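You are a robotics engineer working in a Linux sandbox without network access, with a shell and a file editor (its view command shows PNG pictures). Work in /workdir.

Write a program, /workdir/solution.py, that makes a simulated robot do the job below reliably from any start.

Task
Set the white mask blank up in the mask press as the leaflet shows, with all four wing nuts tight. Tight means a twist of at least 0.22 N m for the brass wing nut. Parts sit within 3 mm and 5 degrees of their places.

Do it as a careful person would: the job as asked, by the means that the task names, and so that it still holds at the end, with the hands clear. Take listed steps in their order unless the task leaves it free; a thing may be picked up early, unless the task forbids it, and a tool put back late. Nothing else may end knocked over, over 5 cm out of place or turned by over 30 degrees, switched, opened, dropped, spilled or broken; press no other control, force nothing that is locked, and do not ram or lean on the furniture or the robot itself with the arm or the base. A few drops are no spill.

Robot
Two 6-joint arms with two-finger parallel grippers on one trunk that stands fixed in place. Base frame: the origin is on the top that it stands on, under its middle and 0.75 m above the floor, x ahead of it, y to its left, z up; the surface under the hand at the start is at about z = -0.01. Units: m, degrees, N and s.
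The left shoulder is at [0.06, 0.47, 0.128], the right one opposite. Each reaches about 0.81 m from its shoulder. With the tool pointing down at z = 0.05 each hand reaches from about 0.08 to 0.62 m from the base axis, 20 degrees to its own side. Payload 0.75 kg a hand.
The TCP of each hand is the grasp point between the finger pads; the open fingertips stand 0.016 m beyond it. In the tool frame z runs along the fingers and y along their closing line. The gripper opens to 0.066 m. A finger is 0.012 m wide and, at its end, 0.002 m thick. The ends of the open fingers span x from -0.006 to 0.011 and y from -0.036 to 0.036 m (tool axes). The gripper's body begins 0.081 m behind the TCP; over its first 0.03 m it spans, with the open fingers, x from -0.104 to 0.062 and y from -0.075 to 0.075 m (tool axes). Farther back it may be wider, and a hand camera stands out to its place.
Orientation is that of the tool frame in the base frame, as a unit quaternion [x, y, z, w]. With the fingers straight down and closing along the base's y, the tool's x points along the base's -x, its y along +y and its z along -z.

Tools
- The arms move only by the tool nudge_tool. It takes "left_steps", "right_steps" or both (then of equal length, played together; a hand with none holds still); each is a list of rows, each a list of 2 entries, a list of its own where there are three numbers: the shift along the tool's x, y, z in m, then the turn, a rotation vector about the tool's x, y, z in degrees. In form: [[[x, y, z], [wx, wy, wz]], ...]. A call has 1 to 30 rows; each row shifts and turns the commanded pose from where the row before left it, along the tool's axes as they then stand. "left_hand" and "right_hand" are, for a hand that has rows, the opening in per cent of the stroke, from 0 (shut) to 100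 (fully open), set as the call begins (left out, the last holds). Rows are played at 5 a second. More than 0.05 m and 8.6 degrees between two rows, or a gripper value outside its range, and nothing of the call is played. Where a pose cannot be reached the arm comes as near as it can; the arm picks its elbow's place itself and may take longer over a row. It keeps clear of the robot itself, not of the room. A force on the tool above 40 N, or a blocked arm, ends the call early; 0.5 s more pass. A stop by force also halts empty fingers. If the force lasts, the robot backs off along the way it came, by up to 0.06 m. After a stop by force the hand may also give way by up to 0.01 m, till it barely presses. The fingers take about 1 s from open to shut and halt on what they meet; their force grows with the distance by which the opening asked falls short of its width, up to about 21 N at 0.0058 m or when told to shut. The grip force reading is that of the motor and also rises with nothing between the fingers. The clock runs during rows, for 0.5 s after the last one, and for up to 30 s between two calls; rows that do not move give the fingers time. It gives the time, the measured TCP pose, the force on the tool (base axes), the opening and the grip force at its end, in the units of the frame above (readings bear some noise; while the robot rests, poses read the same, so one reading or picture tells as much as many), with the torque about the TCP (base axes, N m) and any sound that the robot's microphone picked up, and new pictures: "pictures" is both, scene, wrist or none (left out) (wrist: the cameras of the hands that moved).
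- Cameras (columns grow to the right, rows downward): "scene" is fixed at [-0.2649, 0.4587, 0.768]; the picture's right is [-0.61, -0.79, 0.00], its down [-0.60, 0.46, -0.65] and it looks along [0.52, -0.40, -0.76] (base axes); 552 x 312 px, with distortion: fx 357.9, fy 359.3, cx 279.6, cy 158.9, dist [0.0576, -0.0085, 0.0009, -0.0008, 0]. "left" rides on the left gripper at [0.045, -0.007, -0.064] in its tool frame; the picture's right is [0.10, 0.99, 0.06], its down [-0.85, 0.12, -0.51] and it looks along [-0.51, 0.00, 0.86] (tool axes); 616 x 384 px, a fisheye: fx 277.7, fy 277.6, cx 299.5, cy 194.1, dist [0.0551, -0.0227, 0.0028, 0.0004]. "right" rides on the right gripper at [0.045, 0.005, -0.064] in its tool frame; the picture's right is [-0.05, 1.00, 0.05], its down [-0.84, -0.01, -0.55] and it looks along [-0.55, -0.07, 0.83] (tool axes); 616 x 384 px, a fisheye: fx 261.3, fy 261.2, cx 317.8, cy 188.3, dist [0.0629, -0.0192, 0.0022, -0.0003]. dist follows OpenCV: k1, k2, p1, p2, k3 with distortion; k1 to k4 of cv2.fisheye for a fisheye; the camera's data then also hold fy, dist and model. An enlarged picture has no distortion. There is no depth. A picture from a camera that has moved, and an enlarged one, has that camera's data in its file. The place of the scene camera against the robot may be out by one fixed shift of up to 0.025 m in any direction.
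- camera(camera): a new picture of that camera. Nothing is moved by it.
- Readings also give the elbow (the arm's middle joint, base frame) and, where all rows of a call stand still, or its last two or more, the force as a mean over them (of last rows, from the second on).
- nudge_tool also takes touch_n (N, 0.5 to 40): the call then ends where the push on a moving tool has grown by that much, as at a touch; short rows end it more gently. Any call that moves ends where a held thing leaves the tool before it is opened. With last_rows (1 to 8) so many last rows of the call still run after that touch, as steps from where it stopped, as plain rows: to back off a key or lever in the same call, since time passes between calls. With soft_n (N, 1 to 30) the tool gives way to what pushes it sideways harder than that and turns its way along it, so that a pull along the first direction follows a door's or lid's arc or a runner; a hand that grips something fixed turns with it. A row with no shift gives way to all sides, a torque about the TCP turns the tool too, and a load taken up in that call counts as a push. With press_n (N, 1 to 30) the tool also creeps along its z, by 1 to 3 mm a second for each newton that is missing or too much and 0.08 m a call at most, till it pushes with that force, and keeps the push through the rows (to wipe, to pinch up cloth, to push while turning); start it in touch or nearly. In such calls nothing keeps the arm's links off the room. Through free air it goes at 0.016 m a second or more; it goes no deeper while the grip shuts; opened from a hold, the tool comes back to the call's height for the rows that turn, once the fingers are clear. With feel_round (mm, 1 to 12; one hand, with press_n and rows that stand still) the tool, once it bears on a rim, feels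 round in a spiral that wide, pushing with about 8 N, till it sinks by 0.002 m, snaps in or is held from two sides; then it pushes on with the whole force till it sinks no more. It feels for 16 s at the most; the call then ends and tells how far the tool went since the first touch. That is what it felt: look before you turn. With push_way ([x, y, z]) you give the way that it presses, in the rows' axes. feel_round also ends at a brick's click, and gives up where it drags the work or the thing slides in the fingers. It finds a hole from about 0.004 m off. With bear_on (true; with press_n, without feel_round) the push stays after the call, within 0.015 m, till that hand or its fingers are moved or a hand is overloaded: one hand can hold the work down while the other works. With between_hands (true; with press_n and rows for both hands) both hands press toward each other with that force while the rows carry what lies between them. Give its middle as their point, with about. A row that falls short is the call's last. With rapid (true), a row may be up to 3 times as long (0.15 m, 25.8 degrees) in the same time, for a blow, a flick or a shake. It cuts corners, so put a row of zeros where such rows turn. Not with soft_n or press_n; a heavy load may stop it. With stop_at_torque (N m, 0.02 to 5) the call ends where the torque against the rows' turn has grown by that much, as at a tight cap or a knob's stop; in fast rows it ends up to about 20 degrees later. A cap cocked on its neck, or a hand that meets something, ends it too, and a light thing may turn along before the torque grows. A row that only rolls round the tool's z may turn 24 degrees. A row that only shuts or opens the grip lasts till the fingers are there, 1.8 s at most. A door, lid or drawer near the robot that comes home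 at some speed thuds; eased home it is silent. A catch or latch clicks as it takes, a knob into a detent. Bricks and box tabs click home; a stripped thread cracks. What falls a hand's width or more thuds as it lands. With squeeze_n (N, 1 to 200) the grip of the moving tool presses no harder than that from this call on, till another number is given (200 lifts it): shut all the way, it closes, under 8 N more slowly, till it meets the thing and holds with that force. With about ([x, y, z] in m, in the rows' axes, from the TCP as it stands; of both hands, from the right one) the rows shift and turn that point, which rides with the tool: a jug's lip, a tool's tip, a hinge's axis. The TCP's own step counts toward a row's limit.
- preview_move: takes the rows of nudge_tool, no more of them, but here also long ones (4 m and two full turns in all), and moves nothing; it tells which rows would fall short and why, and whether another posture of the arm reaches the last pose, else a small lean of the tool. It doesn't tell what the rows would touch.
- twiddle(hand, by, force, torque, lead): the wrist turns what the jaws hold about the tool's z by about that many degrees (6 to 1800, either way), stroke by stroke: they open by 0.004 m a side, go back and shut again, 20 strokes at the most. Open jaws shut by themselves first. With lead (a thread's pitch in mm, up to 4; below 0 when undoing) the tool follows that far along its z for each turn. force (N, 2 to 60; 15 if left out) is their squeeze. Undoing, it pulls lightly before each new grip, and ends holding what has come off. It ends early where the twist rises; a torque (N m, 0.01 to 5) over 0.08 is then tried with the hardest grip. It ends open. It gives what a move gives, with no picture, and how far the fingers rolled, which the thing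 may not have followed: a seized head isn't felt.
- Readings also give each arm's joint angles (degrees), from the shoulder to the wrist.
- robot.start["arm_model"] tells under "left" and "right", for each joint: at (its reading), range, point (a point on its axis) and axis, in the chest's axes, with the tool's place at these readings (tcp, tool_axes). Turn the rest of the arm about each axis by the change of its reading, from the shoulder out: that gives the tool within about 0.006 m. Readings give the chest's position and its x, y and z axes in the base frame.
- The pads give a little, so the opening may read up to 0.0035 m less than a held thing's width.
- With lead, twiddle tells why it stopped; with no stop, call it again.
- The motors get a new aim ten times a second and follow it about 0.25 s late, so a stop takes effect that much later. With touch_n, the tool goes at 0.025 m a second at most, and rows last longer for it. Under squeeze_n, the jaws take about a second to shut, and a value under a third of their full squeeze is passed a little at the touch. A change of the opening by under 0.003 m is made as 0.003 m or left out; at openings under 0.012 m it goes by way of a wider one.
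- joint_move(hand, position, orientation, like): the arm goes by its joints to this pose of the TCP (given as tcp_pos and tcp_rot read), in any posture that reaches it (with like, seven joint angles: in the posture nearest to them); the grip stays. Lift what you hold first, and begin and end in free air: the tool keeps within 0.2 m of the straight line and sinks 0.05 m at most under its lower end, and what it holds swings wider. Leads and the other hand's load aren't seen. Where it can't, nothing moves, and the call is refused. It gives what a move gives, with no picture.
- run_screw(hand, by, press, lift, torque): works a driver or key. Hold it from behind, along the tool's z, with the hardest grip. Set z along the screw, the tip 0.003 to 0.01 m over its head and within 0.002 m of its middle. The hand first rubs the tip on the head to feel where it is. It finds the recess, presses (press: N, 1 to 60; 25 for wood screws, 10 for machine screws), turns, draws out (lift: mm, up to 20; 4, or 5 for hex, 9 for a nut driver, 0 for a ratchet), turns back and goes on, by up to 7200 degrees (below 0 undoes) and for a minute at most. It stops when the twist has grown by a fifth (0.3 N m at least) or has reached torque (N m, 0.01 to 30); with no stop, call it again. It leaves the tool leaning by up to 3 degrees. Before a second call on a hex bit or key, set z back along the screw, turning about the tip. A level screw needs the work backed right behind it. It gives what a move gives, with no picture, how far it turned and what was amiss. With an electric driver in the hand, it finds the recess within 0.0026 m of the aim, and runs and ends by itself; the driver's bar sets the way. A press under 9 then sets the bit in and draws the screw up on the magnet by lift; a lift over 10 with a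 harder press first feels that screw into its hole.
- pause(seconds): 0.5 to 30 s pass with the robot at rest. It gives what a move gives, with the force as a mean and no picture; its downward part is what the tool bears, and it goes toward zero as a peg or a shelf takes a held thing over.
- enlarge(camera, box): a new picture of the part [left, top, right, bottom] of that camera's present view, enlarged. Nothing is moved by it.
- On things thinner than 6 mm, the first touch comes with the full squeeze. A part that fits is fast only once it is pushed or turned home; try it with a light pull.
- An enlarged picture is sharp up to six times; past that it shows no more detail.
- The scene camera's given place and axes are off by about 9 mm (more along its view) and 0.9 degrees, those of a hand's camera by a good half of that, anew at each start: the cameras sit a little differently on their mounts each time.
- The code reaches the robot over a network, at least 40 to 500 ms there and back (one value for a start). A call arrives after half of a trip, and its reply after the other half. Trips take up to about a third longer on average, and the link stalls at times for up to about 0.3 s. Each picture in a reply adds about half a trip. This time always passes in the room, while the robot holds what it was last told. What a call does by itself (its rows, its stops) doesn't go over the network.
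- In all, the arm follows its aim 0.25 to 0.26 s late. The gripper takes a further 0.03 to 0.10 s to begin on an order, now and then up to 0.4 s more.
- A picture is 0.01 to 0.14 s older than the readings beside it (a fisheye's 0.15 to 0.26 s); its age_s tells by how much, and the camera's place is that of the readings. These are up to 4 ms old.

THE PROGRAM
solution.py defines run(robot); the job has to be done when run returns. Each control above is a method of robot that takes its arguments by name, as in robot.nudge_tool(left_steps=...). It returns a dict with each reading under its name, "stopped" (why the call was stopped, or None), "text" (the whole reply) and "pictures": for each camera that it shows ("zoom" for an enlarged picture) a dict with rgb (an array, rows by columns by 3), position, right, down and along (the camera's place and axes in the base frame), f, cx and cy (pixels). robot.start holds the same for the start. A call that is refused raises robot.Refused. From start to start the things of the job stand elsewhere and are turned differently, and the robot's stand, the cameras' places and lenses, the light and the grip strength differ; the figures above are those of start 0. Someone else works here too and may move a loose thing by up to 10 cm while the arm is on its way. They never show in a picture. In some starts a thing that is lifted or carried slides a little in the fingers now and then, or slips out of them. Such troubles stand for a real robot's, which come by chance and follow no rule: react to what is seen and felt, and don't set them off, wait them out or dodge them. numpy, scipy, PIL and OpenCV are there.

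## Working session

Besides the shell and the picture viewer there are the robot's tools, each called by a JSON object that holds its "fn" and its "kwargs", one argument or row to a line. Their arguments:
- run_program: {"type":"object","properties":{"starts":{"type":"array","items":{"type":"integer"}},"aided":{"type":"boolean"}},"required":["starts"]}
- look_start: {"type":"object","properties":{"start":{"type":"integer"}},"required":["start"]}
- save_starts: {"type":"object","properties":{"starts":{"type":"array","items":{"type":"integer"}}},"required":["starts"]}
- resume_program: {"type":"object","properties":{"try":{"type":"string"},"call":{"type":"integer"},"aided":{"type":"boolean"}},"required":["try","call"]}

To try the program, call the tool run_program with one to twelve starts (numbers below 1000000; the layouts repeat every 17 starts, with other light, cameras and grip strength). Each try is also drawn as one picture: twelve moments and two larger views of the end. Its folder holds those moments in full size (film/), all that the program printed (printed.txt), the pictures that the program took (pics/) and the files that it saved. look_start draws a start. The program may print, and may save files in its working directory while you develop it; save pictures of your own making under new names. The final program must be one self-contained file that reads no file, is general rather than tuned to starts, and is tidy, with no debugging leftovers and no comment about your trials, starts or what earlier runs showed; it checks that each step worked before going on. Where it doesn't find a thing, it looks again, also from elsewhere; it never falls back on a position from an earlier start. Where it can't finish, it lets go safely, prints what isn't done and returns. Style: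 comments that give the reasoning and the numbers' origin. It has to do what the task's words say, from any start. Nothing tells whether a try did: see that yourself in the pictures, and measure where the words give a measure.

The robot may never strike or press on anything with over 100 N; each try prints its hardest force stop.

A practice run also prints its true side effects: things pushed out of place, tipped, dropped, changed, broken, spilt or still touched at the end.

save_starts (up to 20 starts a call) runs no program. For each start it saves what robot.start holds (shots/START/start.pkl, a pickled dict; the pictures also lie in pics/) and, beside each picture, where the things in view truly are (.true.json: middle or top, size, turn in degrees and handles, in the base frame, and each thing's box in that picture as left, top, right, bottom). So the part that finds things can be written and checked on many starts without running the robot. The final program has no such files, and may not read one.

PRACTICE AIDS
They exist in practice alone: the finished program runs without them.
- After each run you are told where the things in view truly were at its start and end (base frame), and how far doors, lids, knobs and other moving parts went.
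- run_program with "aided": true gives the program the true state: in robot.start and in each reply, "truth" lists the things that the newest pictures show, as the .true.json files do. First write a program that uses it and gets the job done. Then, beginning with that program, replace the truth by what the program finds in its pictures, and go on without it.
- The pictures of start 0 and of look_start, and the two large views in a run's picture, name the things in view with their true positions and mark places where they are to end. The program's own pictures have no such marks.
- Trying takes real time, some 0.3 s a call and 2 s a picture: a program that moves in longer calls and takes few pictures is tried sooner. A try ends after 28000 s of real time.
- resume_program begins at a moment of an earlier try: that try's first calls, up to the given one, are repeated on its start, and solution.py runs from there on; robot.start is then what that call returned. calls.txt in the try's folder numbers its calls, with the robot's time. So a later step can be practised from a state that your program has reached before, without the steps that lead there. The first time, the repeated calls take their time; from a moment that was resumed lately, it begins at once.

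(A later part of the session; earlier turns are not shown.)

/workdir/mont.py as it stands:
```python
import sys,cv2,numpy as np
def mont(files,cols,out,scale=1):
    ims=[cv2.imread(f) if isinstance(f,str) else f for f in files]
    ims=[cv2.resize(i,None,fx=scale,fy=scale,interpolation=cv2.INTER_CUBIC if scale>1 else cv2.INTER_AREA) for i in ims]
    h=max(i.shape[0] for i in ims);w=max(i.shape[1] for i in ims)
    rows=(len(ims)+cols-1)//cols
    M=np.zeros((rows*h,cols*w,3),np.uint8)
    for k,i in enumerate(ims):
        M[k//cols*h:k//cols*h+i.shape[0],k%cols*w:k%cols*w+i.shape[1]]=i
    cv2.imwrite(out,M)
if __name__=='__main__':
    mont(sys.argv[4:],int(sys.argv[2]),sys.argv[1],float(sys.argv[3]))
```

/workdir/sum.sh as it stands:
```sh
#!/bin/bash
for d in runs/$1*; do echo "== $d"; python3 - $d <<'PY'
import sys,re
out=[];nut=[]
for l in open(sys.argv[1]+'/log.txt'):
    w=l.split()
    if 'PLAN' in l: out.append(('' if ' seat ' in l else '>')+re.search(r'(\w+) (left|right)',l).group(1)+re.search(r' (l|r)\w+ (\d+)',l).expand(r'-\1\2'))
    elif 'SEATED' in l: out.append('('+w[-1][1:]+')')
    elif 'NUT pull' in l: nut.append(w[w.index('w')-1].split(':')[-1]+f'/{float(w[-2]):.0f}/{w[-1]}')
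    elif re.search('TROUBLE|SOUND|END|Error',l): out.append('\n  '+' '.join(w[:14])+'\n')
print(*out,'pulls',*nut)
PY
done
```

```bash
cd /workdir && cat src/j_job.py dev.py
```

```text
# ---------------------------------------------------------------------------
# The job.
# ---------------------------------------------------------------------------

class Seat:
    """A part's place on the press. Heights are over that place: at `entry` the
    part first meets what guides it, at `release` the fingers let go, and from
    `clear` up it may move sideways. Only in the last `touch` mm may the fingers meet something."""

    def __init__(self, scene, kind, T, entry, release, clear, touch=2):
        self.scene, self.kind, self.local = scene, kind, pose(T[:3, 3] * scene.scale, T[:3, :3])
        self.entry, self.release, self.clear = np.multiply((entry, release, clear), scene.scale)
        self.free = self.release + touch
        self.guided = max(0.6 * self.release + 0.4 * self.entry, self.free - 2)     # from here it cannot but slide home
        self.part = None

    def at(self, height=0.0):
        return self.scene.press.pose @ shifted(z=height) @ self.local


def make_seats(scene):
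    """The leaflet's steps, each a list of seats."""
    block, mask, mould, bar, collar, nut = scene.kinds
    block_z, mask_z, mould_z = 17.2, 23.0, 24.3
    bar_z = mould_z + MOULD_TOP
    collar_z = bar_z + BAR_HEIGHT
    nut_z = collar_z + COLLAR_HEIGHT

    def on_studs(kind, places, z, release):
        return [Seat(scene, kind, shifted(*place, z), STUD_TOP - z, release, STUD_TOP - z + 14) for place in places]

    return [[Seat(scene, block, shifted(z=block_z) @ eye, 35.4, 4, 58) for eye in EYES],
            [Seat(scene, mask, shifted(z=mask_z), 26.2, 20.5, 60, touch=8)],       # the fingertips end on the blocks
            [Seat(scene, mould, shifted(z=mould_z), 23, 0.5, 98)],
            on_studs(bar, STUDS[:2] * (1, 0), bar_z, 2),
            on_studs(collar, STUDS, collar_z, 3),
            on_studs(nut, STUDS, nut_z + THREAD, 1)]


class Job:
    def __init__(self, robot):
        self.robot, self.scene = robot, Scene(robot)
        self.steps, self.tight = [], False
        self.last_seen = None          # where the part in work was last known to be
        self.taken_at = None           # the hand's pose as it gripped that part
        self.unchecked = None          # the arm and seat of the last insertion, till it has been looked at

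    def examine(self, arm, thing, earlier=()):
        """Measures a loose part from where the hand is; someone may have moved it."""
        scene, kind = self.scene, thing.kind
        view, others = arm.zoom(thing.corners, 30), scene.hiders(thing)
        if earlier:
            fit = Fit([view], kind.shape, thing.pose, 2, (3, 3, 3, 3, 3, 5), others)
            show('near', view, kind.shape, fit, others)  #dev
            fit = fit.score > 0.55 and Fit([*earlier, view], kind.shape, fit.pose, 1, (3, 3, 3, 3, 3, 5), others)
        else:
            poses = [shifted(z=z) @ T for z in (0, -4, 4) for T in spun(thing.pose, kind.shape.middle, (0, -2, 2))]
            fit = scene.recognise(view, kind, poses, 12, others, lenient=True)
        if not fit:
            scene.loose.remove(thing)
            self.last_seen = thing.middle
            raise Trouble(f"the {kind.name} is no longer where it was")
        note('  examine', apply(fit.pose, kind.shape.middle) - thing.middle, fit.score, ps(fit.pose))  #dev
        thing.put(fit.pose)
        return view

    def pick(self, move):
        scene, arm, thing = self.scene, move.arm, move.source.thing
        kind = thing.kind

        def hand(height=0.0):
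            return shifted(z=height) @ thing.pose @ move.take.twin @ move.grip.pose

        over = thing.high[2] - Thing(finger_shape(round(move.take.opening)), hand()).low[2] + 6
        arm.grip(move.take.opening)
        # With the camera on the underside of a leaning hand, the part is out of view from high up.
        high = min(over + 25 + 0.9 * kind.shape.radius, max(over + 8, 28 / max(-hand()[2, 0], 0.01)))
        scene.travel(arm, arm.raised(hand(), hand(high)[2, 3]))
        view = self.examine(arm, thing)
        arm.settle(hand(over), 1.5)
        self.examine(arm, thing, [view])
        arm.slide(hand(2), 8)
        arm.settle(hand(), 0.9, 5)
        if apart(arm.hand, hand())[0] > 3.5:
            raise Trouble(f"the fingers did not get round the {kind.name}")
        arm.grip(0, kind.squeeze)
        note('gripped', arm.opening, move.grip.width, float(arm.reading('gripper_force')))  #dev
        scene.loose.remove(thing)
        self.last_seen, self.taken_at = thing.middle, arm.hand
        # The jaws centre the part between them; along them it stays where it was seen.
        seen, planned = inv(arm.hand) @ thing.pose @ move.take.twin, inv(move.grip.pose)
        arm.held = Thing(kind.shape, shifted(y=(apply(planned, kind.shape.middle) - apply(seen, kind.shape.middle))[1]) @ seen, kind)
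        arm.slide(hand(move.source.rise), 8)
        if abs(arm.opening + 1.5 - move.grip.width) > 6 or not scene.track_held(arm.glance()):
            raise Trouble(f"the {kind.name} is not held properly")

    def holding(self, move, T):
        """The hand pose that brings the held part to pose T, as it sits in the fingers now."""
        held = move.arm.held
        hand = T @ move.leave.twin @ held.back
        if held.kind.round:            # it may be turned any way
            planned = T @ move.leave.twin @ move.grip.pose
            hand = about(T[:3, 3], UP * (heading(planned[:3, 1]) - heading(hand[:3, 1]))) @ hand
        return move.arm.stretched(hand, 3 * held.kind.give)

    def let_go(self, move, rise):
        arm = move.arm
        thing = Thing(arm.held.shape, arm.hand @ arm.held.pose, arm.held.kind)
        arm.grip(move.leave.opening)
        arm.held, self.last_seen = None, thing.middle
        arm.slide(arm.raised(arm.hand, arm.hand[2, 3] + rise), 8)
        return thing

    def set_down(self, move):
        scene, arm, T = self.scene, move.arm, move.target.pose
        scene.travel(arm, self.holding(move, shifted(z=move.target.rise) @ T))
        arm.settle(self.holding(move, shifted(z=6) @ T), 2)
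        arm.slide(self.holding(move, shifted(z=-1.5) @ T), 3, free=False)
        thing = self.let_go(move, 75)
        kind = thing.kind
        view = arm.zoom(thing.corners, 50)
        scene.enlist(kind, scene.recognise(view, kind, kind.resting(thing.middle, thing.low[2]), 20, scene.hiders()))

    def measure(self, move):
        """Sees the held part and the press in one picture; gives how far the part is over its seat."""
        view = move.arm.glance()
        if not self.scene.track_held(view):
            raise Trouble(f"the {move.source.kind.name} has slipped")
        self.scene.track_press(view)
        return self.height(move)

    def bring(self, move):
        """Carries the part to just over its seat, measuring twice on the way down."""
        arm, seat = move.arm, move.target.seat
        self.scene.travel(arm, self.holding(move, seat.at(seat.clear)))
        for height, within in ((6, 1.5), (2.5, 0.6)):
            self.measure(move)
            if Thing(arm.palm, self.holding(move, seat.at(seat.free))).gap(self.scene.obstacles()) < -2:
                raise Trouble(f"the {seat.kind.name} has swung so far that the hand would meet something")
            arm.settle(self.holding(move, seat.at(seat.entry + height)), within)

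    def height(self, move):
        """How far the held part is over its seat."""
        return (inv(move.target.seat.at()) @ move.arm.hand @ move.arm.held.pose @ inv(move.leave.twin))[2, 3]

    def lower(self, move):
        """Lowers the part in short steps. The soft arm presses with only a few
        newtons where it catches, and small sidesteps then find the way in."""
        arm, seat = move.arm, move.target.seat
        sidesteps = [(0, 0), (0, 0), *circle(1.6, 4), *circle(3.4, 6)]
        caught, reached = 0, self.height(move)
        while reached > seat.release + 1.2 and caught < (len(sidesteps) if reached > seat.guided else 3):
            aim = max(reached - (4 if reached > seat.entry - 5 else 9), seat.release - (caught > 0))
            arm.slide(self.holding(move, shifted(*sidesteps[caught]) @ seat.at(aim)), 3, free=False)
            note('  lower', aim, (inv(seat.at()) @ arm.hand @ arm.held.pose @ inv(move.leave.twin))[:3, 3], arm.reading('wrist_force'))  #dev
            caught = 0 if self.height(move) < reached - 1 else caught + 1
            reached = min(reached, self.height(move))

    def insert(self, move):
        """The part is let go only once it is seen to be in: it might have slid up in the fingers instead."""
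        arm, seat = move.arm, move.target.seat
        for _ in range(3):
            self.bring(move)
            self.lower(move)
            if self.measure(move) < seat.guided:
                self.let_go(move, 70)
                return
            note('TROUBLE not in', self.height(move))  #dev
            arm.slide(shifted(z=seat.clear - self.height(move)) @ arm.hand, 5)
        raise Trouble(f"the {seat.kind.name} does not go in")

    def check_seated(self, arm, seat):
        """Looks, from up to three sides, whether a part sits in the seat as the task asks."""
        scene, kind = self.scene, seat.kind
        thing = Thing(kind.shape, seat.at(), kind)
        scene.fitted.append(thing)
        for roll in (None, 70, -70):
            with contextlib.suppress(Trouble):
                scene.visit(arm, thing.middle, 130 + kind.shape.radius, roll)
                view, others = arm.zoom([thing.middle], 200), scene.hiders(thing)
                scene.track_press(view)
                fit = Fit([view], kind.shape, thing.pose, 3, (0.7, 0.7, 4, 2, 2, 2), others)
                show('seated', view, thing.shape, fit, others)  #dev
                note('SEATED', seat.kind.name, step_of(inv(seat.at()) @ fit.pose), fit.score)  #dev
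                distance, angle = apart(*(T @ pose(kind.shape.middle) for T in (fit.pose, thing.pose)))
                if fit.score > 0.6 and scene.plausible(view, kind, fit, others) > 0.3 and distance < 3 and angle < 5:
                    seat.part = thing
                    return
        scene.fitted.remove(thing)

    def withdraw(self):
        """After a trouble: puts back what is still held, and draws the hands up."""
        scene = self.scene
        for arm in scene.arms:
            if arm.held and arm.opening < 2:
                self.last_seen, arm.held = arm.hand[:3, 3], None
            if arm.hand[2, 3] < 170:
                arm.slide(arm.raised(arm.hand, arm.hand[2, 3] + 45), 6, free=False)
            if arm.adrift:
                arm.anchor()
            if arm.held:
                scene.travel(arm, arm.raised(self.taken_at, self.taken_at[2, 3] + 40))
                arm.slide(shifted(z=2) @ self.taken_at, 5, free=False)
                arm.grip(arm.opening + 12)
                self.last_seen, arm.held = arm.hand[:3, 3], None
                arm.slide(arm.raised(arm.hand, arm.hand[2, 3] + 60), 8)
            arm.grip(STROKE)

    def carry_out(self, move):
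        scene, seat = self.scene, move.target.seat
        site, hold = move.source, move.take
        try:
            self.pick(move)
            site, hold = move.target, move.leave
            if seat:
                self.insert(move)
            else:
                self.set_down(move)
        except Trouble:
            scene.failures.append(site.pose @ hold.twin @ move.grip.pose)
            raise
        finally:
            self.unchecked = site.seat and (move.arm, seat)

    def persist(self, work, troubles):
        """Does a piece of work, which takes up where it left off after each of so many troubles."""
        for attempt in itertools.count():
            try:
                if attempt and self.steps:
                    self.withdraw()
                    self.scene.refind_press()
                return work()
            except (Trouble, self.robot.Refused) as trouble:
                note('TROUBLE', trouble)  #dev
                if attempt == troubles:
                    raise

    def fill(self, seats):
        """Does one step of the leaflet."""
        scene, kind = self.scene, seats[0].kind
        for _ in range(5 * len(seats) + 1):
            if self.unchecked:         # even a part that slipped out may have fallen into its seat
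                self.check_seated(*self.unchecked)
                self.unchecked = None
                checkpoint(self)  #dev
            if all(seat.part for seat in seats):
                return
            scene.search([kind], self.last_seen)
            if not (move := plan(scene, kind, [seat for seat in seats if not seat.part])):
                scene.loose, scene.failures = [thing for thing in scene.loose if thing.kind is not kind], []
                raise Trouble(f"no {kind.name} was found within reach")
            self.carry_out(move)
        raise Trouble(f"the {kind.name} does not stay in its place")

    def tighten(self, wrenches):
        """Crosswise and by turns, as one nut alone only tilts its bar. Each one that
        is pulled up shifts the load on the others, so it ends with a round in
        which every nut takes the full twist and hardly turns."""
        for wrench in wrenches:
            if wrench.turned < 4 * 360 and not wrench.tight:
                wrench.turn(360 * (THREAD * self.scene.scale + 0.3) / PITCH, 23)
        firm = 0
        for wrench in wrenches * 10:
            before = wrench.turned
            wrench.turn(before + 180, 12)
            firm = wrench.tight * (firm + 1 if wrench.turned - before < 12 else 1)
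            if firm == len(wrenches):
                return
        raise Trouble("the wing nuts do not all come tight")

    def do(self):
        self.persist(self.scene.survey, 2)
        checkpoint(self)  #dev
        self.steps = make_seats(self.scene)
        for seats in self.steps:
            self.persist(partial(self.fill, seats), 6 + 3 * len(seats))
        wrenches = [Wrench(self.scene, self.steps[-1][k]) for k in (0, 2, 1, 3)]
        self.wrenches = wrenches  #dev
        self.persist(partial(self.tighten, wrenches), 8)
        self.tight = True

    def finish(self):
        """Clears the hands away, and tells what is left to do."""
        for step in (self.withdraw, *(partial(self.scene.park, arm) for arm in self.scene.arms)):
            with contextlib.suppress(Trouble, self.robot.Refused):
                step()
        left = [f"placing a {seat.kind.name}" for seats in self.steps for seat in seats if not seat.part]
        left += ["placing the parts"] * (not self.steps) + ["tightening the wing nuts"] * (not self.tight)
        print(f"Not done: {', '.join(left)}." if left else "The mask is in the press and all four wing nuts are tight.")


def run(robot):
    job = Job(robot)
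    try:
        job.do()
    except (Trouble, robot.Refused) as trouble:
        print(f"Stopped: {trouble}.")
    finally:
        job.finish()
# ---- development aids (never in the final file) ----
import pickle, time, os, traceback
np.set_printoptions(precision=2, suppress=True, linewidth=220)
STOPS = []; NV = [0]; T0 = time.time(); LOG = [None]; TRUTH = {}; SAVE = [True]; CALLS = [0]
def fmt(a):
    if isinstance(a, float): return f'{a:.2f}'
    if isinstance(a, (list, tuple)): return '[' + ' '.join(fmt(x) for x in a) + ']'
    return str(a)
def note(*a):
    line = f'{time.time()-T0:4.0f}s c{CALLS[0]} ' + ' '.join(fmt(x) for x in a)
    if not SAVE[0]: return print(line) if SAVE[0] is not None else None
    if LOG[0] is None: LOG[0] = open('log.txt', 'w', buffering=1)
    LOG[0].write(line + '\n')
def ps(T): return f'{T[:3,3].round(1)} yaw {heading(T[:3,0]):.1f} tilt {tilt(T):.1f}'
def overlay(view, shape, T, others=(), im=None, col=(0, 255, 0)):
    im = view.rgb[:, :, ::-1].copy() if im is None else im
    f = view.fingers
    E = showing(shape, T, view.camera[:3, 3], list(others) + ([] if f.shape is shape else [f]))
    for p in view.project(apply(T, E[:, 0])).clip(-999, 1999): cv2.circle(im, tuple(int(x * 16) for x in p), 14, col, -1, cv2.LINE_AA, 4)
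    return im
def show(tag, view, shape, fit, others=()):
    note(f'v{view.n} {tag} {view.arm.name[0]} score {fit.score:.2f} n {fit.count}', ps(fit.pose))
    if SAVE[0]: cv2.imwrite(f'o{view.n:03d}_{tag}.jpg', overlay(view, shape, fit.pose, others))
_vinit = View.__init__
def vinit(self, arm, picture):
    _vinit(self, arm, picture); self.n = NV[0]; NV[0] += 1
    if SAVE[0]:
        d = {k: v for k, v in picture.items() if k != 'rgb'}
        d['jpg'] = cv2.imencode('.jpg', picture['rgb'][:, :, ::-1], [cv2.IMWRITE_JPEG_QUALITY, 97, cv2.IMWRITE_JPEG_SAMPLING_FACTOR, cv2.IMWRITE_JPEG_SAMPLING_FACTOR_444])[1]
        pickle.dump((d, arm.name, {k: v for k, v in arm.reply.items() if k != 'pictures'}, arm.offsets, arm.stand, arm.mount), open(f'v{self.n:03d}.pkl', 'wb'))
View.__init__ = vinit
def report_calibration(scene):
    c = scene.calibration
    for a, x in zip(scene.arms, c.state[:36].reshape(2, 3, 6)): note('CAL', a.name, *x)
    note('CAL scale', f'{c.scale:.4f}', ps(c.press), 'strain', c.strain.round(1))
    if SAVE[0]: pickle.dump((c.state, c.first_guess, None, [(s[0].name, *s[1:]) for s in c.sightings]), open('cal.pkl', 'wb'))
class Spy:
    def __init__(s, robot):
        s._r = robot; s.start = robot.start; s.Refused = robot.Refused
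        st = dict(robot.start); st['pictures'] = {k: v for k, v in st['pictures'].items() if k != 'scene'}
        pickle.dump(st, open('start.pkl', 'wb'))
    def __getattr__(s, name):
        def call(**k):
            r = getattr(s._r, name)(**k); CALLS[0] += 1
            for t in r.get('truth') or []: TRUTH[t['name'], tuple(t['centre'])] = t
            if 'sound' in r['text'].lower() or 'heard' in r['text'].lower(): note('SOUND', [l for l in r['text'].split('\n') if 'sound' in l.lower() or 'heard' in l.lower()])
            return r
        return call
def devrun(fn):
    def run(robot):
        try: fn(Spy(robot))
        except Exception: note(traceback.format_exc()); print(traceback.format_exc()[-900:])
        pickle.dump(STOPS, open('stops.pkl', 'wb')); note('END cpu', time.process_time())
    return run
if 'run' in globals(): run = devrun(run)
def compare(scene):
    """found things against the practice truth"""
    names = {'eye block': 'block', 'mask': 'mask blank', 'top mould': 'mould', 'clamp bar': 'bar', 'collar': 'collar', 'wing nut': 'nut'}
    for t in scene.loose:
        c = [x for x in TRUTH.values() if names[t.kind.name] in x['name']]
        if c:
            x = min(c, key=lambda x: norm(np.array(x['centre']) * 1e3 - t.middle))
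            note('CMP', t.kind.name, (t.middle - np.array(x['centre']) * 1e3).round(), 'yaw', round(heading(t.pose[:3, 0]) - x['yaw']), 'tilt', round(tilt(t.pose)), x['tilt'])
def checkpoint(job):
    """all that is needed to go on from this call with resume_program"""
    s = job.scene; c = s.calibration; K = lambda t: t and (s.kinds.index(t.kind), t.pose)
    d = dict(arms=[dict(given_mount=a.given_mount, command=a.command, trim=a.trim, tint=a.tint) for a in s.arms], held=[K(a.held) for a in s.arms],
             cal={k: v for k, v in vars(c).items() if k not in ('arms', 'sightings')}, sightings=[(x[0].name, *x[1:]) for x in c.sightings], scale=s.scale, press=s.press.pose,
             leaflet=(s.leaflet.shape.edges, s.leaflet.shape.solids, s.leaflet.pose), board=(s.board.shape.edges, s.board.shape.solids, s.board.pose),
             loose=[K(t) for t in s.loose], fitted=[K(t) for t in s.fitted], start=pickle.load(open('start.pkl', 'rb')), calls=CALLS[0])
    pickle.dump(d, open(f'cp{CALLS[0]}.pkl', 'wb')); note('CHECKPOINT', CALLS[0])
def restore(robot, path):
    d = pickle.load(open(path, 'rb')); now = robot.start; robot.start = d['start']; job = Job(robot); s = job.scene; c = s.calibration; CALLS[0] = d['calls']
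    if SAVE[0]: pickle.dump(d['start'], open('start.pkl', 'wb'))
    c.scale = d['scale']; s.kinds = make_kinds(s.scale); K = lambda x: x and Thing(s.kinds[x[0]].shape, x[1], s.kinds[x[0]])
    for a, x, h in zip(s.arms, d['arms'], d['held']): vars(a).update(x); a.held = K(h)
    vars(c).update(d['cal']); c.sightings = [(s.arms[x[0] == 'right'], *x[1:]) for x in d['sightings']]; c.use(c.state)
    s.press = Thing(press_shape().moved(np.eye(4), s.scale), d['press']); s.unknown = []
    s.leaflet, s.board = (Thing(Shape([d[k][0]], d[k][1]), d[k][2]) for k in ('leaflet', 'board'))
    s.loose, s.fitted = [K(x) for x in d['loose']], [K(x) for x in d['fitted']]
    if SAVE[0]:
        r = robot.pause(seconds=0.5)
        for a in s.arms: a.reply = r
    return job
```

{"fn": "run_program", "kwargs": {
  "starts": [51,35,47,37]
}}

```text
start 51: the program ran to its end; ended at 2680 s after 2033 calls; force stops 0; side effects: none; picture: runs/030_start51/film.png
truly, at the start (base frame, m): mask press middle [0.257, 0.002, 0.054], turned 178.0 degrees; red eye block middle [0.222, 0.169, 0.024], turned 154.0 degrees; red eye block middle [0.201, 0.378, 0.016], turned 141.0 degrees; white mask blank middle [0.357, 0.313, 0.017], turned -105.0 degrees; wooden top mould middle [0.388, -0.271, 0.034], turned 96.0 degrees; blue clamp bar middle [0.307, -0.32, 0.004], turned -168.0 degrees; blue clamp bar middle [0.244, -0.371, 0.004], turned 4.0 degrees; black collar middle [0.198, 0.207, 0.003], turned -37.0 degrees; black collar middle [0.138, 0.21, -0.005], turned -84.0 degrees; black collar middle [0.125, 0.338, -0.001], turned 96.0 degrees; black collar middle [0.159, 0.318, 0.003], turned -149.0 degrees; brass wing nut middle [0.173, 0.125, 0.009], turned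 59.0 degrees; brass wing nut middle [0.245, 0.243, 0.009], turned 140.0 degrees; brass wing nut middle [0.23, 0.348, 0.009], turned -26.0 degrees; brass wing nut middle [0.181, -0.207, 0.0], turned -62.0 degrees; press project board middle [0.306, -0.025, -0.006], turned -84.0 degrees
truly, at the end (base frame, m): mask press middle [0.257, 0.003, 0.054], turned 177.0 degrees; red eye block middle [0.22, 0.008, 0.043], turned 8.0 degrees; red eye block middle [0.294, 0.005, 0.043], turned -14.0 degrees; white mask blank middle [0.257, -0.001, 0.045], turned 177.0 degrees; wooden top mould middle [0.257, 0.003, 0.06], turned 177.0 degrees; blue clamp bar middle [0.182, 0.007, 0.08], turned 178.0 degrees; blue clamp bar middle [0.333, -0.001, 0.08], turned -3.0 degrees; black collar middle [0.185, 0.074, 0.091], turned -163.0 degrees; black collar middle [0.178, -0.061, 0.09], turned 143.0 degrees; black collar middle [0.33, -0.069, 0.09], turned 79.0 degrees; black collar middle [0.336, 0.067, 0.09], turned 84.0 degrees; brass wing nut middle [0.329, -0.068, 0.105], turned 14.0 degrees; brass wing nut middle [0.184, 0.075, 0.105], turned 47.0 degrees; brass wing nut middle [0.336, 0.068, 0.105], turned -160.0 degrees; brass wing nut middle [0.178, -0.061, 0.105], turned -154.0 degrees; purple ribbon reel middle [0.203, -0.779, -0.002], turned -84.0 degrees
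The mask is in the press and all four wing nuts are tight.

start 35: the program ran to its end; ended at 2015 s after 1408 calls; force stops 0; side effects: none; picture: runs/030_start35/film.png
truly, at the start (base frame, m): mask press middle [0.265, -0.074, 0.066], turned -88.0 degrees; red eye block middle [0.24, 0.339, 0.026], turned -96.0 degrees; red eye block middle [0.144, -0.061, 0.026], turned 112.0 degrees; white mask blank middle [0.426, 0.286, 0.022], turned -83.0 degrees; wooden top mould middle [0.355, -0.319, 0.044], turned 92.0 degrees; blue clamp bar middle [0.266, -0.363, 0.014], turned -172.0 degrees; blue clamp bar middle [0.213, -0.356, 0.014], turned 179.0 degrees; black collar middle [0.261, 0.073, 0.013], turned -4.0 degrees; black collar middle [0.258, 0.177, 0.013], turned -100.0 degrees; black collar middle [0.193, 0.119, 0.013], turned 65.0 degrees; black collar middle [0.259, 0.27, 0.013], turned -52.0 degrees; brass wing nut middle [0.075, 0.017, 0.01], turned 87.0 degrees; brass wing nut middle [0.134, 0.333, 0.01], turned 128.0 degrees; brass wing nut middle [0.185, 0.235, 0.018], turned 23.0 degrees; brass wing nut middle [0.147, -0.153, 0.01], turned 90.0 degrees; press project board middle [0.288, -0.074, 0.003], turned -88.0 degrees
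truly, at the end (base frame, m): mask press middle [0.265, -0.074, 0.066], turned -88.0 degrees; red eye block middle [0.259, -0.036, 0.055], turned 81.0 degrees; red eye block middle [0.262, -0.114, 0.055], turned 103.0 degrees; wooden top mould middle [0.265, -0.075, 0.073], turned -88.0 degrees; blue clamp bar middle [0.267, -0.155, 0.093], turned 92.0 degrees; blue clamp bar middle [0.263, 0.006, 0.094], turned -88.0 degrees; black collar middle [0.339, -0.151, 0.104], turned 45.0 degrees; black collar middle [0.334, 0.009, 0.105], turned 19.0 degrees; black collar middle [0.191, 0.003, 0.105], turned -141.0 degrees; black collar middle [0.196, -0.156, 0.104], turned 9.0 degrees; brass wing nut middle [0.075, 0.017, 0.01], turned 87.0 degrees; brass wing nut middle [0.334, 0.008, 0.129], turned -88.0 degrees; brass wing nut middle [0.19, 0.003, 0.129], turned -88.0 degrees; brass wing nut middle [0.196, -0.157, 0.129], turned 91.0 degrees; purple ribbon reel middle [0.132, -0.819, 0.007], turned -88.0 degrees
Stopped: no wing nut was found within reach.
Not done: placing a wing nut, tightening the wing nuts.

start 47: the program ran to its end; ended at 1884 s after 1696 calls; force stops 0; side effects: none; picture: runs/030_start47/film.png
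truly, at the start (base frame, m): mask press middle [0.273, -0.075, 0.063], turned -89.0 degrees; red eye block middle [0.253, 0.077, 0.033], turned 120.0 degrees; red eye block middle [0.259, 0.135, 0.033], turned -87.0 degrees; white mask blank middle [0.357, 0.176, 0.03], turned 70.0 degrees; wooden top mould middle [0.347, -0.4, 0.038], turned -94.0 degrees; blue clamp bar middle [0.257, -0.343, 0.013], turned 172.0 degrees; blue clamp bar middle [0.201, -0.371, 0.013], turned 175.0 degrees; black collar middle [0.275, 0.228, 0.012], turned -161.0 degrees; black collar middle [0.147, 0.03, 0.003], turned -98.0 degrees; black collar middle [0.194, 0.155, 0.012], turned 130.0 degrees; black collar middle [0.333, 0.305, 0.012], turned 155.0 degrees; brass wing nut middle [0.241, 0.296, 0.017], turned -96.0 degrees; brass wing nut middle [0.182, 0.337, 0.009], turned -142.0 degrees; brass wing nut middle [0.181, 0.182, 0.017], turned 163.0 degrees; brass wing nut middle [0.44, -0.347, 0.009], turned 23.0 degrees; press project board middle [0.294, -0.075, 0.003], turned -89.0 degrees
truly, at the end (base frame, m): mask press middle [0.271, -0.075, 0.063], turned -89.0 degrees; red eye block middle [0.267, -0.113, 0.052], turned 102.0 degrees; red eye block middle [0.266, -0.038, 0.052], turned 80.0 degrees; white mask blank middle [0.275, -0.075, 0.055], turned -89.0 degrees; wooden top mould middle [0.271, -0.075, 0.07], turned -89.0 degrees; blue clamp bar middle [0.271, -0.153, 0.09], turned 91.0 degrees; blue clamp bar middle [0.27, 0.003, 0.09], turned -89.0 degrees; black collar middle [0.34, 0.003, 0.101], turned 3.0 degrees; black collar middle [0.203, -0.153, 0.1], turned 109.0 degrees; black collar middle [0.201, 0.001, 0.101], turned -92.0 degrees; black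 collar middle [0.341, -0.152, 0.1], turned -9.0 degrees; brass wing nut middle [0.34, 0.003, 0.116], turned -156.0 degrees; brass wing nut middle [0.341, -0.152, 0.116], turned 130.0 degrees; brass wing nut middle [0.201, 0.001, 0.116], turned -155.0 degrees; brass wing nut middle [0.202, -0.153, 0.116], turned 150.0 degrees; purple ribbon reel middle [0.13, -0.819, 0.007], turned 91.0 degrees
The mask is in the press and all four wing nuts are tight.

start 37: the program ran to its end; ended at 2114 s after 1656 calls; force stops 0; side effects: none; picture: runs/030_start37/film.png
truly, at the start (base frame, m): mask press middle [0.23, -0.018, 0.054], turned -18.0 degrees; red eye block middle [0.307, 0.165, 0.026], turned -142.0 degrees; red eye block middle [0.196, 0.306, 0.017], turned 73.0 degrees; white mask blank middle [0.405, 0.193, 0.022], turned 86.0 degrees; wooden top mould middle [0.33, -0.323, 0.031], turned -99.0 degrees; blue clamp bar middle [0.247, -0.287, 0.006], turned 179.0 degrees; blue clamp bar middle [0.196, -0.245, 0.006], turned 177.0 degrees; black collar middle [0.234, 0.158, 0.005], turned 161.0 degrees; black collar middle [0.18, 0.177, -0.004], turned 85.0 degrees; black collar middle [0.241, 0.252, 0.005], turned -23.0 degrees; black collar middle [0.261, 0.414, -0.004], turned -67.0 degrees; brass wing nut middle [0.41, 0.327, 0.01], turned 162.0 degrees; brass wing nut middle [0.33, 0.216, 0.01], turned 79.0 degrees; brass wing nut middle [0.286, 0.332, 0.01], turned -17.0 degrees; press project board middle [0.311, -0.022, -0.004], turned -97.0 degrees; press leaflet middle [0.564, -0.049, 0.124], turned -99.0 degrees
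truly, at the end (base frame, m): mask press middle [0.231, -0.014, 0.054], turned -20.0 degrees; red eye block middle [0.195, -0.006, 0.043], turned -30.0 degrees; red eye block middle [0.264, -0.03, 0.044], turned -8.0 degrees; white mask blank middle [0.232, -0.011, 0.045], turned -20.0 degrees; wooden top mould middle [0.23, -0.014, 0.06], turned -20.0 degrees; blue clamp bar middle [0.301, -0.04, 0.081], turned 160.0 degrees; blue clamp bar middle [0.159, 0.012, 0.079], turned 160.0 degrees; black collar middle [0.182, 0.075, 0.089], turned -19.0 degrees; black collar middle [0.277, -0.102, 0.091], turned -177.0 degrees; black collar middle [0.324, 0.024, 0.091], turned 145.0 degrees; black collar middle [0.137, -0.052, 0.089], turned 5.0 degrees; brass wing nut middle [0.182, 0.075, 0.104], turned 0.0 degrees; brass wing nut middle [0.323, 0.024, 0.106], turned -9.0 degrees; brass wing nut middle [0.278, -0.103, 0.106], turned 5.0 degrees; brass wing nut middle [0.136, -0.052, 0.103], turned 175.0 degrees; purple ribbon reel middle [0.042, -0.723, -0.001], turned -96.0 degrees
The mask is in the press and all four wing nuts are tight.
```

```bash
cd /workdir && ./sum.sh 030 | cut -c1-900; grep -n "FOUND wing" runs/030_start35/log.txt | cut -c1-150
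```

```text
== runs/030_start35
block-r1 (.73) block-l1 (.90) mask-l3 (.95) mould-r0 (.87) bar-r1 (.96) bar-r1 (.93) collar-l1 (.79) collar-l1 (.83) collar-l4 (.85) collar-l6 (.93) nut-l1 (.88) (.89) nut-l3 (.85) nut-r3 (.87) 
  794s c667 TROUBLE no wing nut was found within reach
 
  840s c708 TROUBLE no wing nut was found within reach
 
  885s c749 TROUBLE no wing nut was found within reach
 
  933s c790 TROUBLE no wing nut was found within reach
 
  977s c831 TROUBLE no wing nut was found within reach
 
  1019s c872 TROUBLE no wing nut was found within reach
 
  1062s c913 TROUBLE no wing nut was found within reach
 
  1105s c954 TROUBLE no wing nut was found within reach
 
  1149s c995 TROUBLE no wing nut was found within reach
 
  1189s c1036 TROUBLE no wing nut was found within reach
 
  1232s c1077 TROUBLE no wing nut was found within reach
 
  1274s c1118 TROUBLE no wing nut was found within reach
 
  1321s c1159 TROUBLE no wing nut was found within reach
 
  1367s c1200 TROUBLE no wing nut was found within reach
 
  1412s c1241 TROUBLE no wing nut was found within reach
 
  1458s c1282 TROUBLE no wing nut was found within reach
 
  1502s c1323 TROUBLE no wing nut was found within reach
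 
  1547s c1364 TROUBLE no wing nut was found within reach
 
  1591s c1405 TROUBLE no wing nut was found within reach
 
  1593s c1408 END cpu 50.92
 pulls
== runs/030_start37
block-l1 (.82) block-l1 (.83) mask-l1 (.91) mould-r1 (.87) bar-r1 (.99) bar-r1 (.97) collar-l1 (.79) collar-l1 (.88) collar-l1 (.88) collar-l3 (.93) nut-r1 (.89) nut-l1 (.89) nut-l1 (.90) nut-l2 (.90) 
  2367s c1656 END cpu 40.57
 pulls 0.51/8/6.46 0.69/4/6.45 0.46/13/6.44 0.49/4/6.43 0.52/2/6.47 0.71/5/6.46 0.52/4/6.45
== runs/030_start47
block-l1 (.71) block-r2 (.74) mask-l3 
  203s c201 TROUBLE the mask is not held properly
 mask-l4 (.84) mould-r1 (.86) bar-r1 (.97) bar-r2 (.89) collar-l1 (.82) collar-l1 (.73) collar-r3 (.83) collar-l5 (.91) nut-l1 (.84) nut-l1 (.78) nut-r2 (.82) nut-l9 (.84) 
  2197s c1696 END cpu 43.96
 pulls 0.46/16/5.89 0.65/3/5.67 0.48/14/5.68 0.48/0/5.84 0.59/2/5.89 0.59/4/5.68 0.59/3/5.68
== runs/030_start51
block-l1 (.84) block-l1 (.84) mask-l1 (.88) mould-r1 (.87) bar-r1 
  316s c259 TROUBLE the clamp bar is no longer where it was
 bar-r1 (.97) bar-r1 (.96) collar-l1 (.90) collar-l1 
  600s c438 TROUBLE not in 21.91
 (.84) collar-l4 (.84) >collar-l30 collar-l7 (.78) nut-l1 (.87) nut-l1 (.87) nut-l5 (.85) nut-r7 (.89) 
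  3058s c2033 END cpu 100.38
 pulls 0.47/11/6.43 0.48/36/6.45 0.51/4/6.36 0.63/1/6.42 0.61/2/6.44 0.52/3/6.45
36:  80s c68 FOUND wing nut [130.95 336.47   9.82] [130.8 336.5  -0.8] yaw 129.4 tilt 0.7
38:  82s c70 FOUND wing nut [182.97 239.78  20.12] [183.  239.7   9.5] yaw 23.6 tilt 0.4
54:  93s c84 FOUND wing nut [77.84 19.27 10.91] [77.7 19.3  0.3] yaw 88.4 tilt 0.8
56:  94s c86 FOUND wing nut [ 151.7  -148.05   12.66] [ 151.7 -148.     2. ] yaw 90.8 tilt 0.3
594: 838s c700 FOUND wing nut [78.23 18.28 10.87] [78.3 18.2  0.2] yaw 88.2 tilt 0.3
610: 883s c741 FOUND wing nut [78.63 18.12 11.28] [78.6 18.1  0.6] yaw 88.2 tilt 0.3
626: 930s c782 FOUND wing nut [78.48 17.79 11.1 ] [78.5 17.7  0.5] yaw 88.3 tilt 0.2
642: 974s c823 FOUND wing nut [78.5  18.12 11.07] [78.4 18.1  0.4] yaw 88.0 tilt 0.4
658:1017s c864 FOUND wing nut [78.4  18.43 11.22] [78.4 18.4  0.6] yaw 88.4 tilt 0.4
674:1060s c905 FOUND wing nut [78.24 18.47 10.78] [78.2 18.4  0.1] yaw 88.2 tilt 0.4
690:1103s c946 FOUND wing nut [78.54 18.23 11.02] [78.5 18.2  0.4] yaw 88.1 tilt 0.2
706:1147s c987 FOUND wing nut [78.64 18.03 11.49] [78.7 18.   0.8] yaw 88.2 tilt 0.3
722:1187s c1028 FOUND wing nut [78.3  18.36 11.21] [78.3 18.3  0.6] yaw 88.1 tilt 0.4
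738:1229s c1069 FOUND wing nut [78.32 18.26 10.79] [78.3 18.2  0.1] yaw 88.2 tilt 0.3
754:1272s c1110 FOUND wing nut [78.12 18.16 10.74] [78.1 18.1  0.1] yaw 88.2 tilt 0.2
770:1318s c1151 FOUND wing nut [78.33 18.16 11.03] [78.3 18.1  0.4] yaw 88.2 tilt 0.3
786:1364s c1192 FOUND wing nut [78.23 18.1  10.96] [78.2 18.   0.3] yaw 88.2 tilt 0.3
802:1410s c1233 FOUND wing nut [78.35 18.19 10.77] [78.4 18.1  0.1] yaw 88.2 tilt 0.3
818:1456s c1274 FOUND wing nut [78.42 18.39 11.06] [78.4 18.3  0.4] yaw 88.3 tilt 0.3
834:1500s c1315 FOUND wing nut [78.09 18.64 10.61] [78.1 18.6 -0. ] yaw 88.2 tilt 0.2
850:1545s c1356 FOUND wing nut [78.48 18.1  11.07] [78.4 18.   0.4] yaw 88.1 tilt 0.4
866:1588s c1397 FOUND wing nut [78.46 18.43 11.01] [78.5 18.4  0.4] yaw 88.3 tilt 0.4
```

```bash
cd /workdir && cat off.py exp/why.py; ls runs/030_start35/cp*; sed -n 660,672p runs/030_start35/calls.txt | cut -c1-400; grep -c preview runs/030_start35/calls.txt
```

```text
"""offline helpers"""
from sol import *
import sol,glob,json,sys
from mont import mont
SAVE[0]=False
class Fake:
    Refused=RuntimeError
    def preview_move(s,**k): s.previews=getattr(s,'previews',0)+1;return dict(text='')
    def __init__(s,d): s.start=pickle.load(open(d+'/start.pkl','rb'))
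def rundir(k):
    g=sorted(glob.glob(f'/workdir/runs/{k}'));return g[-1]
def scene(d):
    s=Scene(Fake(d));s.d=d
    if os.path.exists(d+'/cal.pkl'):
        st,fg,_,_=pickle.load(open(d+'/cal.pkl','rb'));c=s.calibration;c.first_guess=fg;c.use(st)
        s.press=Thing(press_shape().moved(np.eye(4),s.scale),c.press)
    return s
def view(s,n,cal=True):
    d,name,reply,o,f,m=pickle.load(open(f'{s.d}/v{n:03d}.pkl','rb'));a=s.arms[name=='right'];a.reply=reply
    if cal: a.offsets,a.stand,a.mount=o,f,m
    d['rgb']=cv2.imdecode(d['jpg'],1)[:,:,::-1].copy();v=View(a,d);v.n=n;v.truth=reply.get('truth');return v
def job(k,n=None):
    d=rundir(k);cps=sorted(int(os.path.basename(f)[2:-4]) for f in glob.glob(d+'/cp*.pkl'))
    j=restore(Fake(d),f'{d}/cp{n or cps[-1]}.pkl');s=j.scene;s.d=d;j.steps=make_seats(s)
    for seats in j.steps:
        for x in seats: x.part = next((t for t in s.fitted if norm(t.pose[:2, 3] - x.at()[:2, 3]) < 4 and t.kind is x.kind), None)
    return j,s
def put_arm(a,hand,opening):
    R=a.forward(a.joints_for(hand));a.reply={f'{a.name}_tcp_pos':R[:3,3]/1000,f'{a.name}_tcp_rot':Rotation.from_matrix(R[:3,:3]).as_quat(),f'{a.name}_width':opening/1000}
import sys;sys.path.insert(0,'exp')
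from plans import *
SAVE[0]=None
def upto(n,rng=None):
    s=truth_scene(n,rng)
    for seats in make_seats(s):
        while seats and any(t.kind is seats[0].kind for t in s.loose):
            m=plan(s,seats[0].kind,seats)
            if not m:
                ts=[t for t in s.loose if t.kind is seats[0].kind]
                yield s,ts,seats
                for t,x in zip(ts,seats): s.loose.remove(t);t.put(x.at());s.fitted.append(t)
                break
            t=m.source.thing
            if m.target.seat: s.loose.remove(t);t.put(m.target.seat.at());s.fitted.append(t);seats.remove(m.target.seat)
            elif tilt(m.target.pose)>30: t.put(m.target.pose)
            else: t.put(pose((*m.target.pose[:2,3],m.target.floor),(0,0,heading(m.target.pose[:3,0]))))
if __name__=='__main__':
  seed=int(sys.argv[1])
  for n in map(int,sys.argv[2:]):
    for s,ts,seats in upto(n,np.random.default_rng(seed*100+n) if seed else None):
        for t in ts:
            k=t.kind;src=Site(s,k,t.pose,thing=t);print(n,k.name,ps(t.pose),'offboard',s.off_board(t.middle).round(1),'low',(t.low[2]-s.level).round(1),'near',[(o.kind.name if o.kind else i,round(t.gap([o],30))) for i,o in enumerate(src.obstacles) if t.gap([o],30)<30])
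            for a in s.arms:
                tg=[Site(s,k,x.at(x.release+2),x.clear-x.release,seat=x) for x in seats]
                print('   ',a.name,'reach',sum(src.effort(a,t.pose@tw@g.pose)<1e9 for g in k.grips for tw in k.twins),'holds',[(round(g.width),round(heading([-g.pose[2,2],g.pose[2,0]]))) for g in k.grips if src.hold(a,g)][:12],'target',sum(bool(x.hold(a,g)) for x in tg for g in k.grips))
runs/030_start35/cp105.pkl
runs/030_start35/cp144.pkl
runs/030_start35/cp188.pkl
runs/030_start35/cp230.pkl
runs/030_start35/cp265.pkl
runs/030_start35/cp313.pkl
runs/030_start35/cp349.pkl
runs/030_start35/cp390.pkl
runs/030_start35/cp428.pkl
runs/030_start35/cp466.pkl
runs/030_start35/cp501.pkl
runs/030_start35/cp549.pkl
runs/030_start35/cp613.pkl
runs/030_start35/cp659.pkl
660 823.6 s preview_move
661 823.9 s preview_move
662 824.1 s preview_move
663 824.3 s preview_move
664 824.6 s preview_move
665 824.8 s preview_move
666 825.1 s preview_move
667 825.3 s preview_move
668 827.9 s nudge_tool
669 830.3 s nudge_tool
670 833.0 s nudge_tool
671 837.0 s nudge_tool
672 837.9 s nudge_tool
191
```

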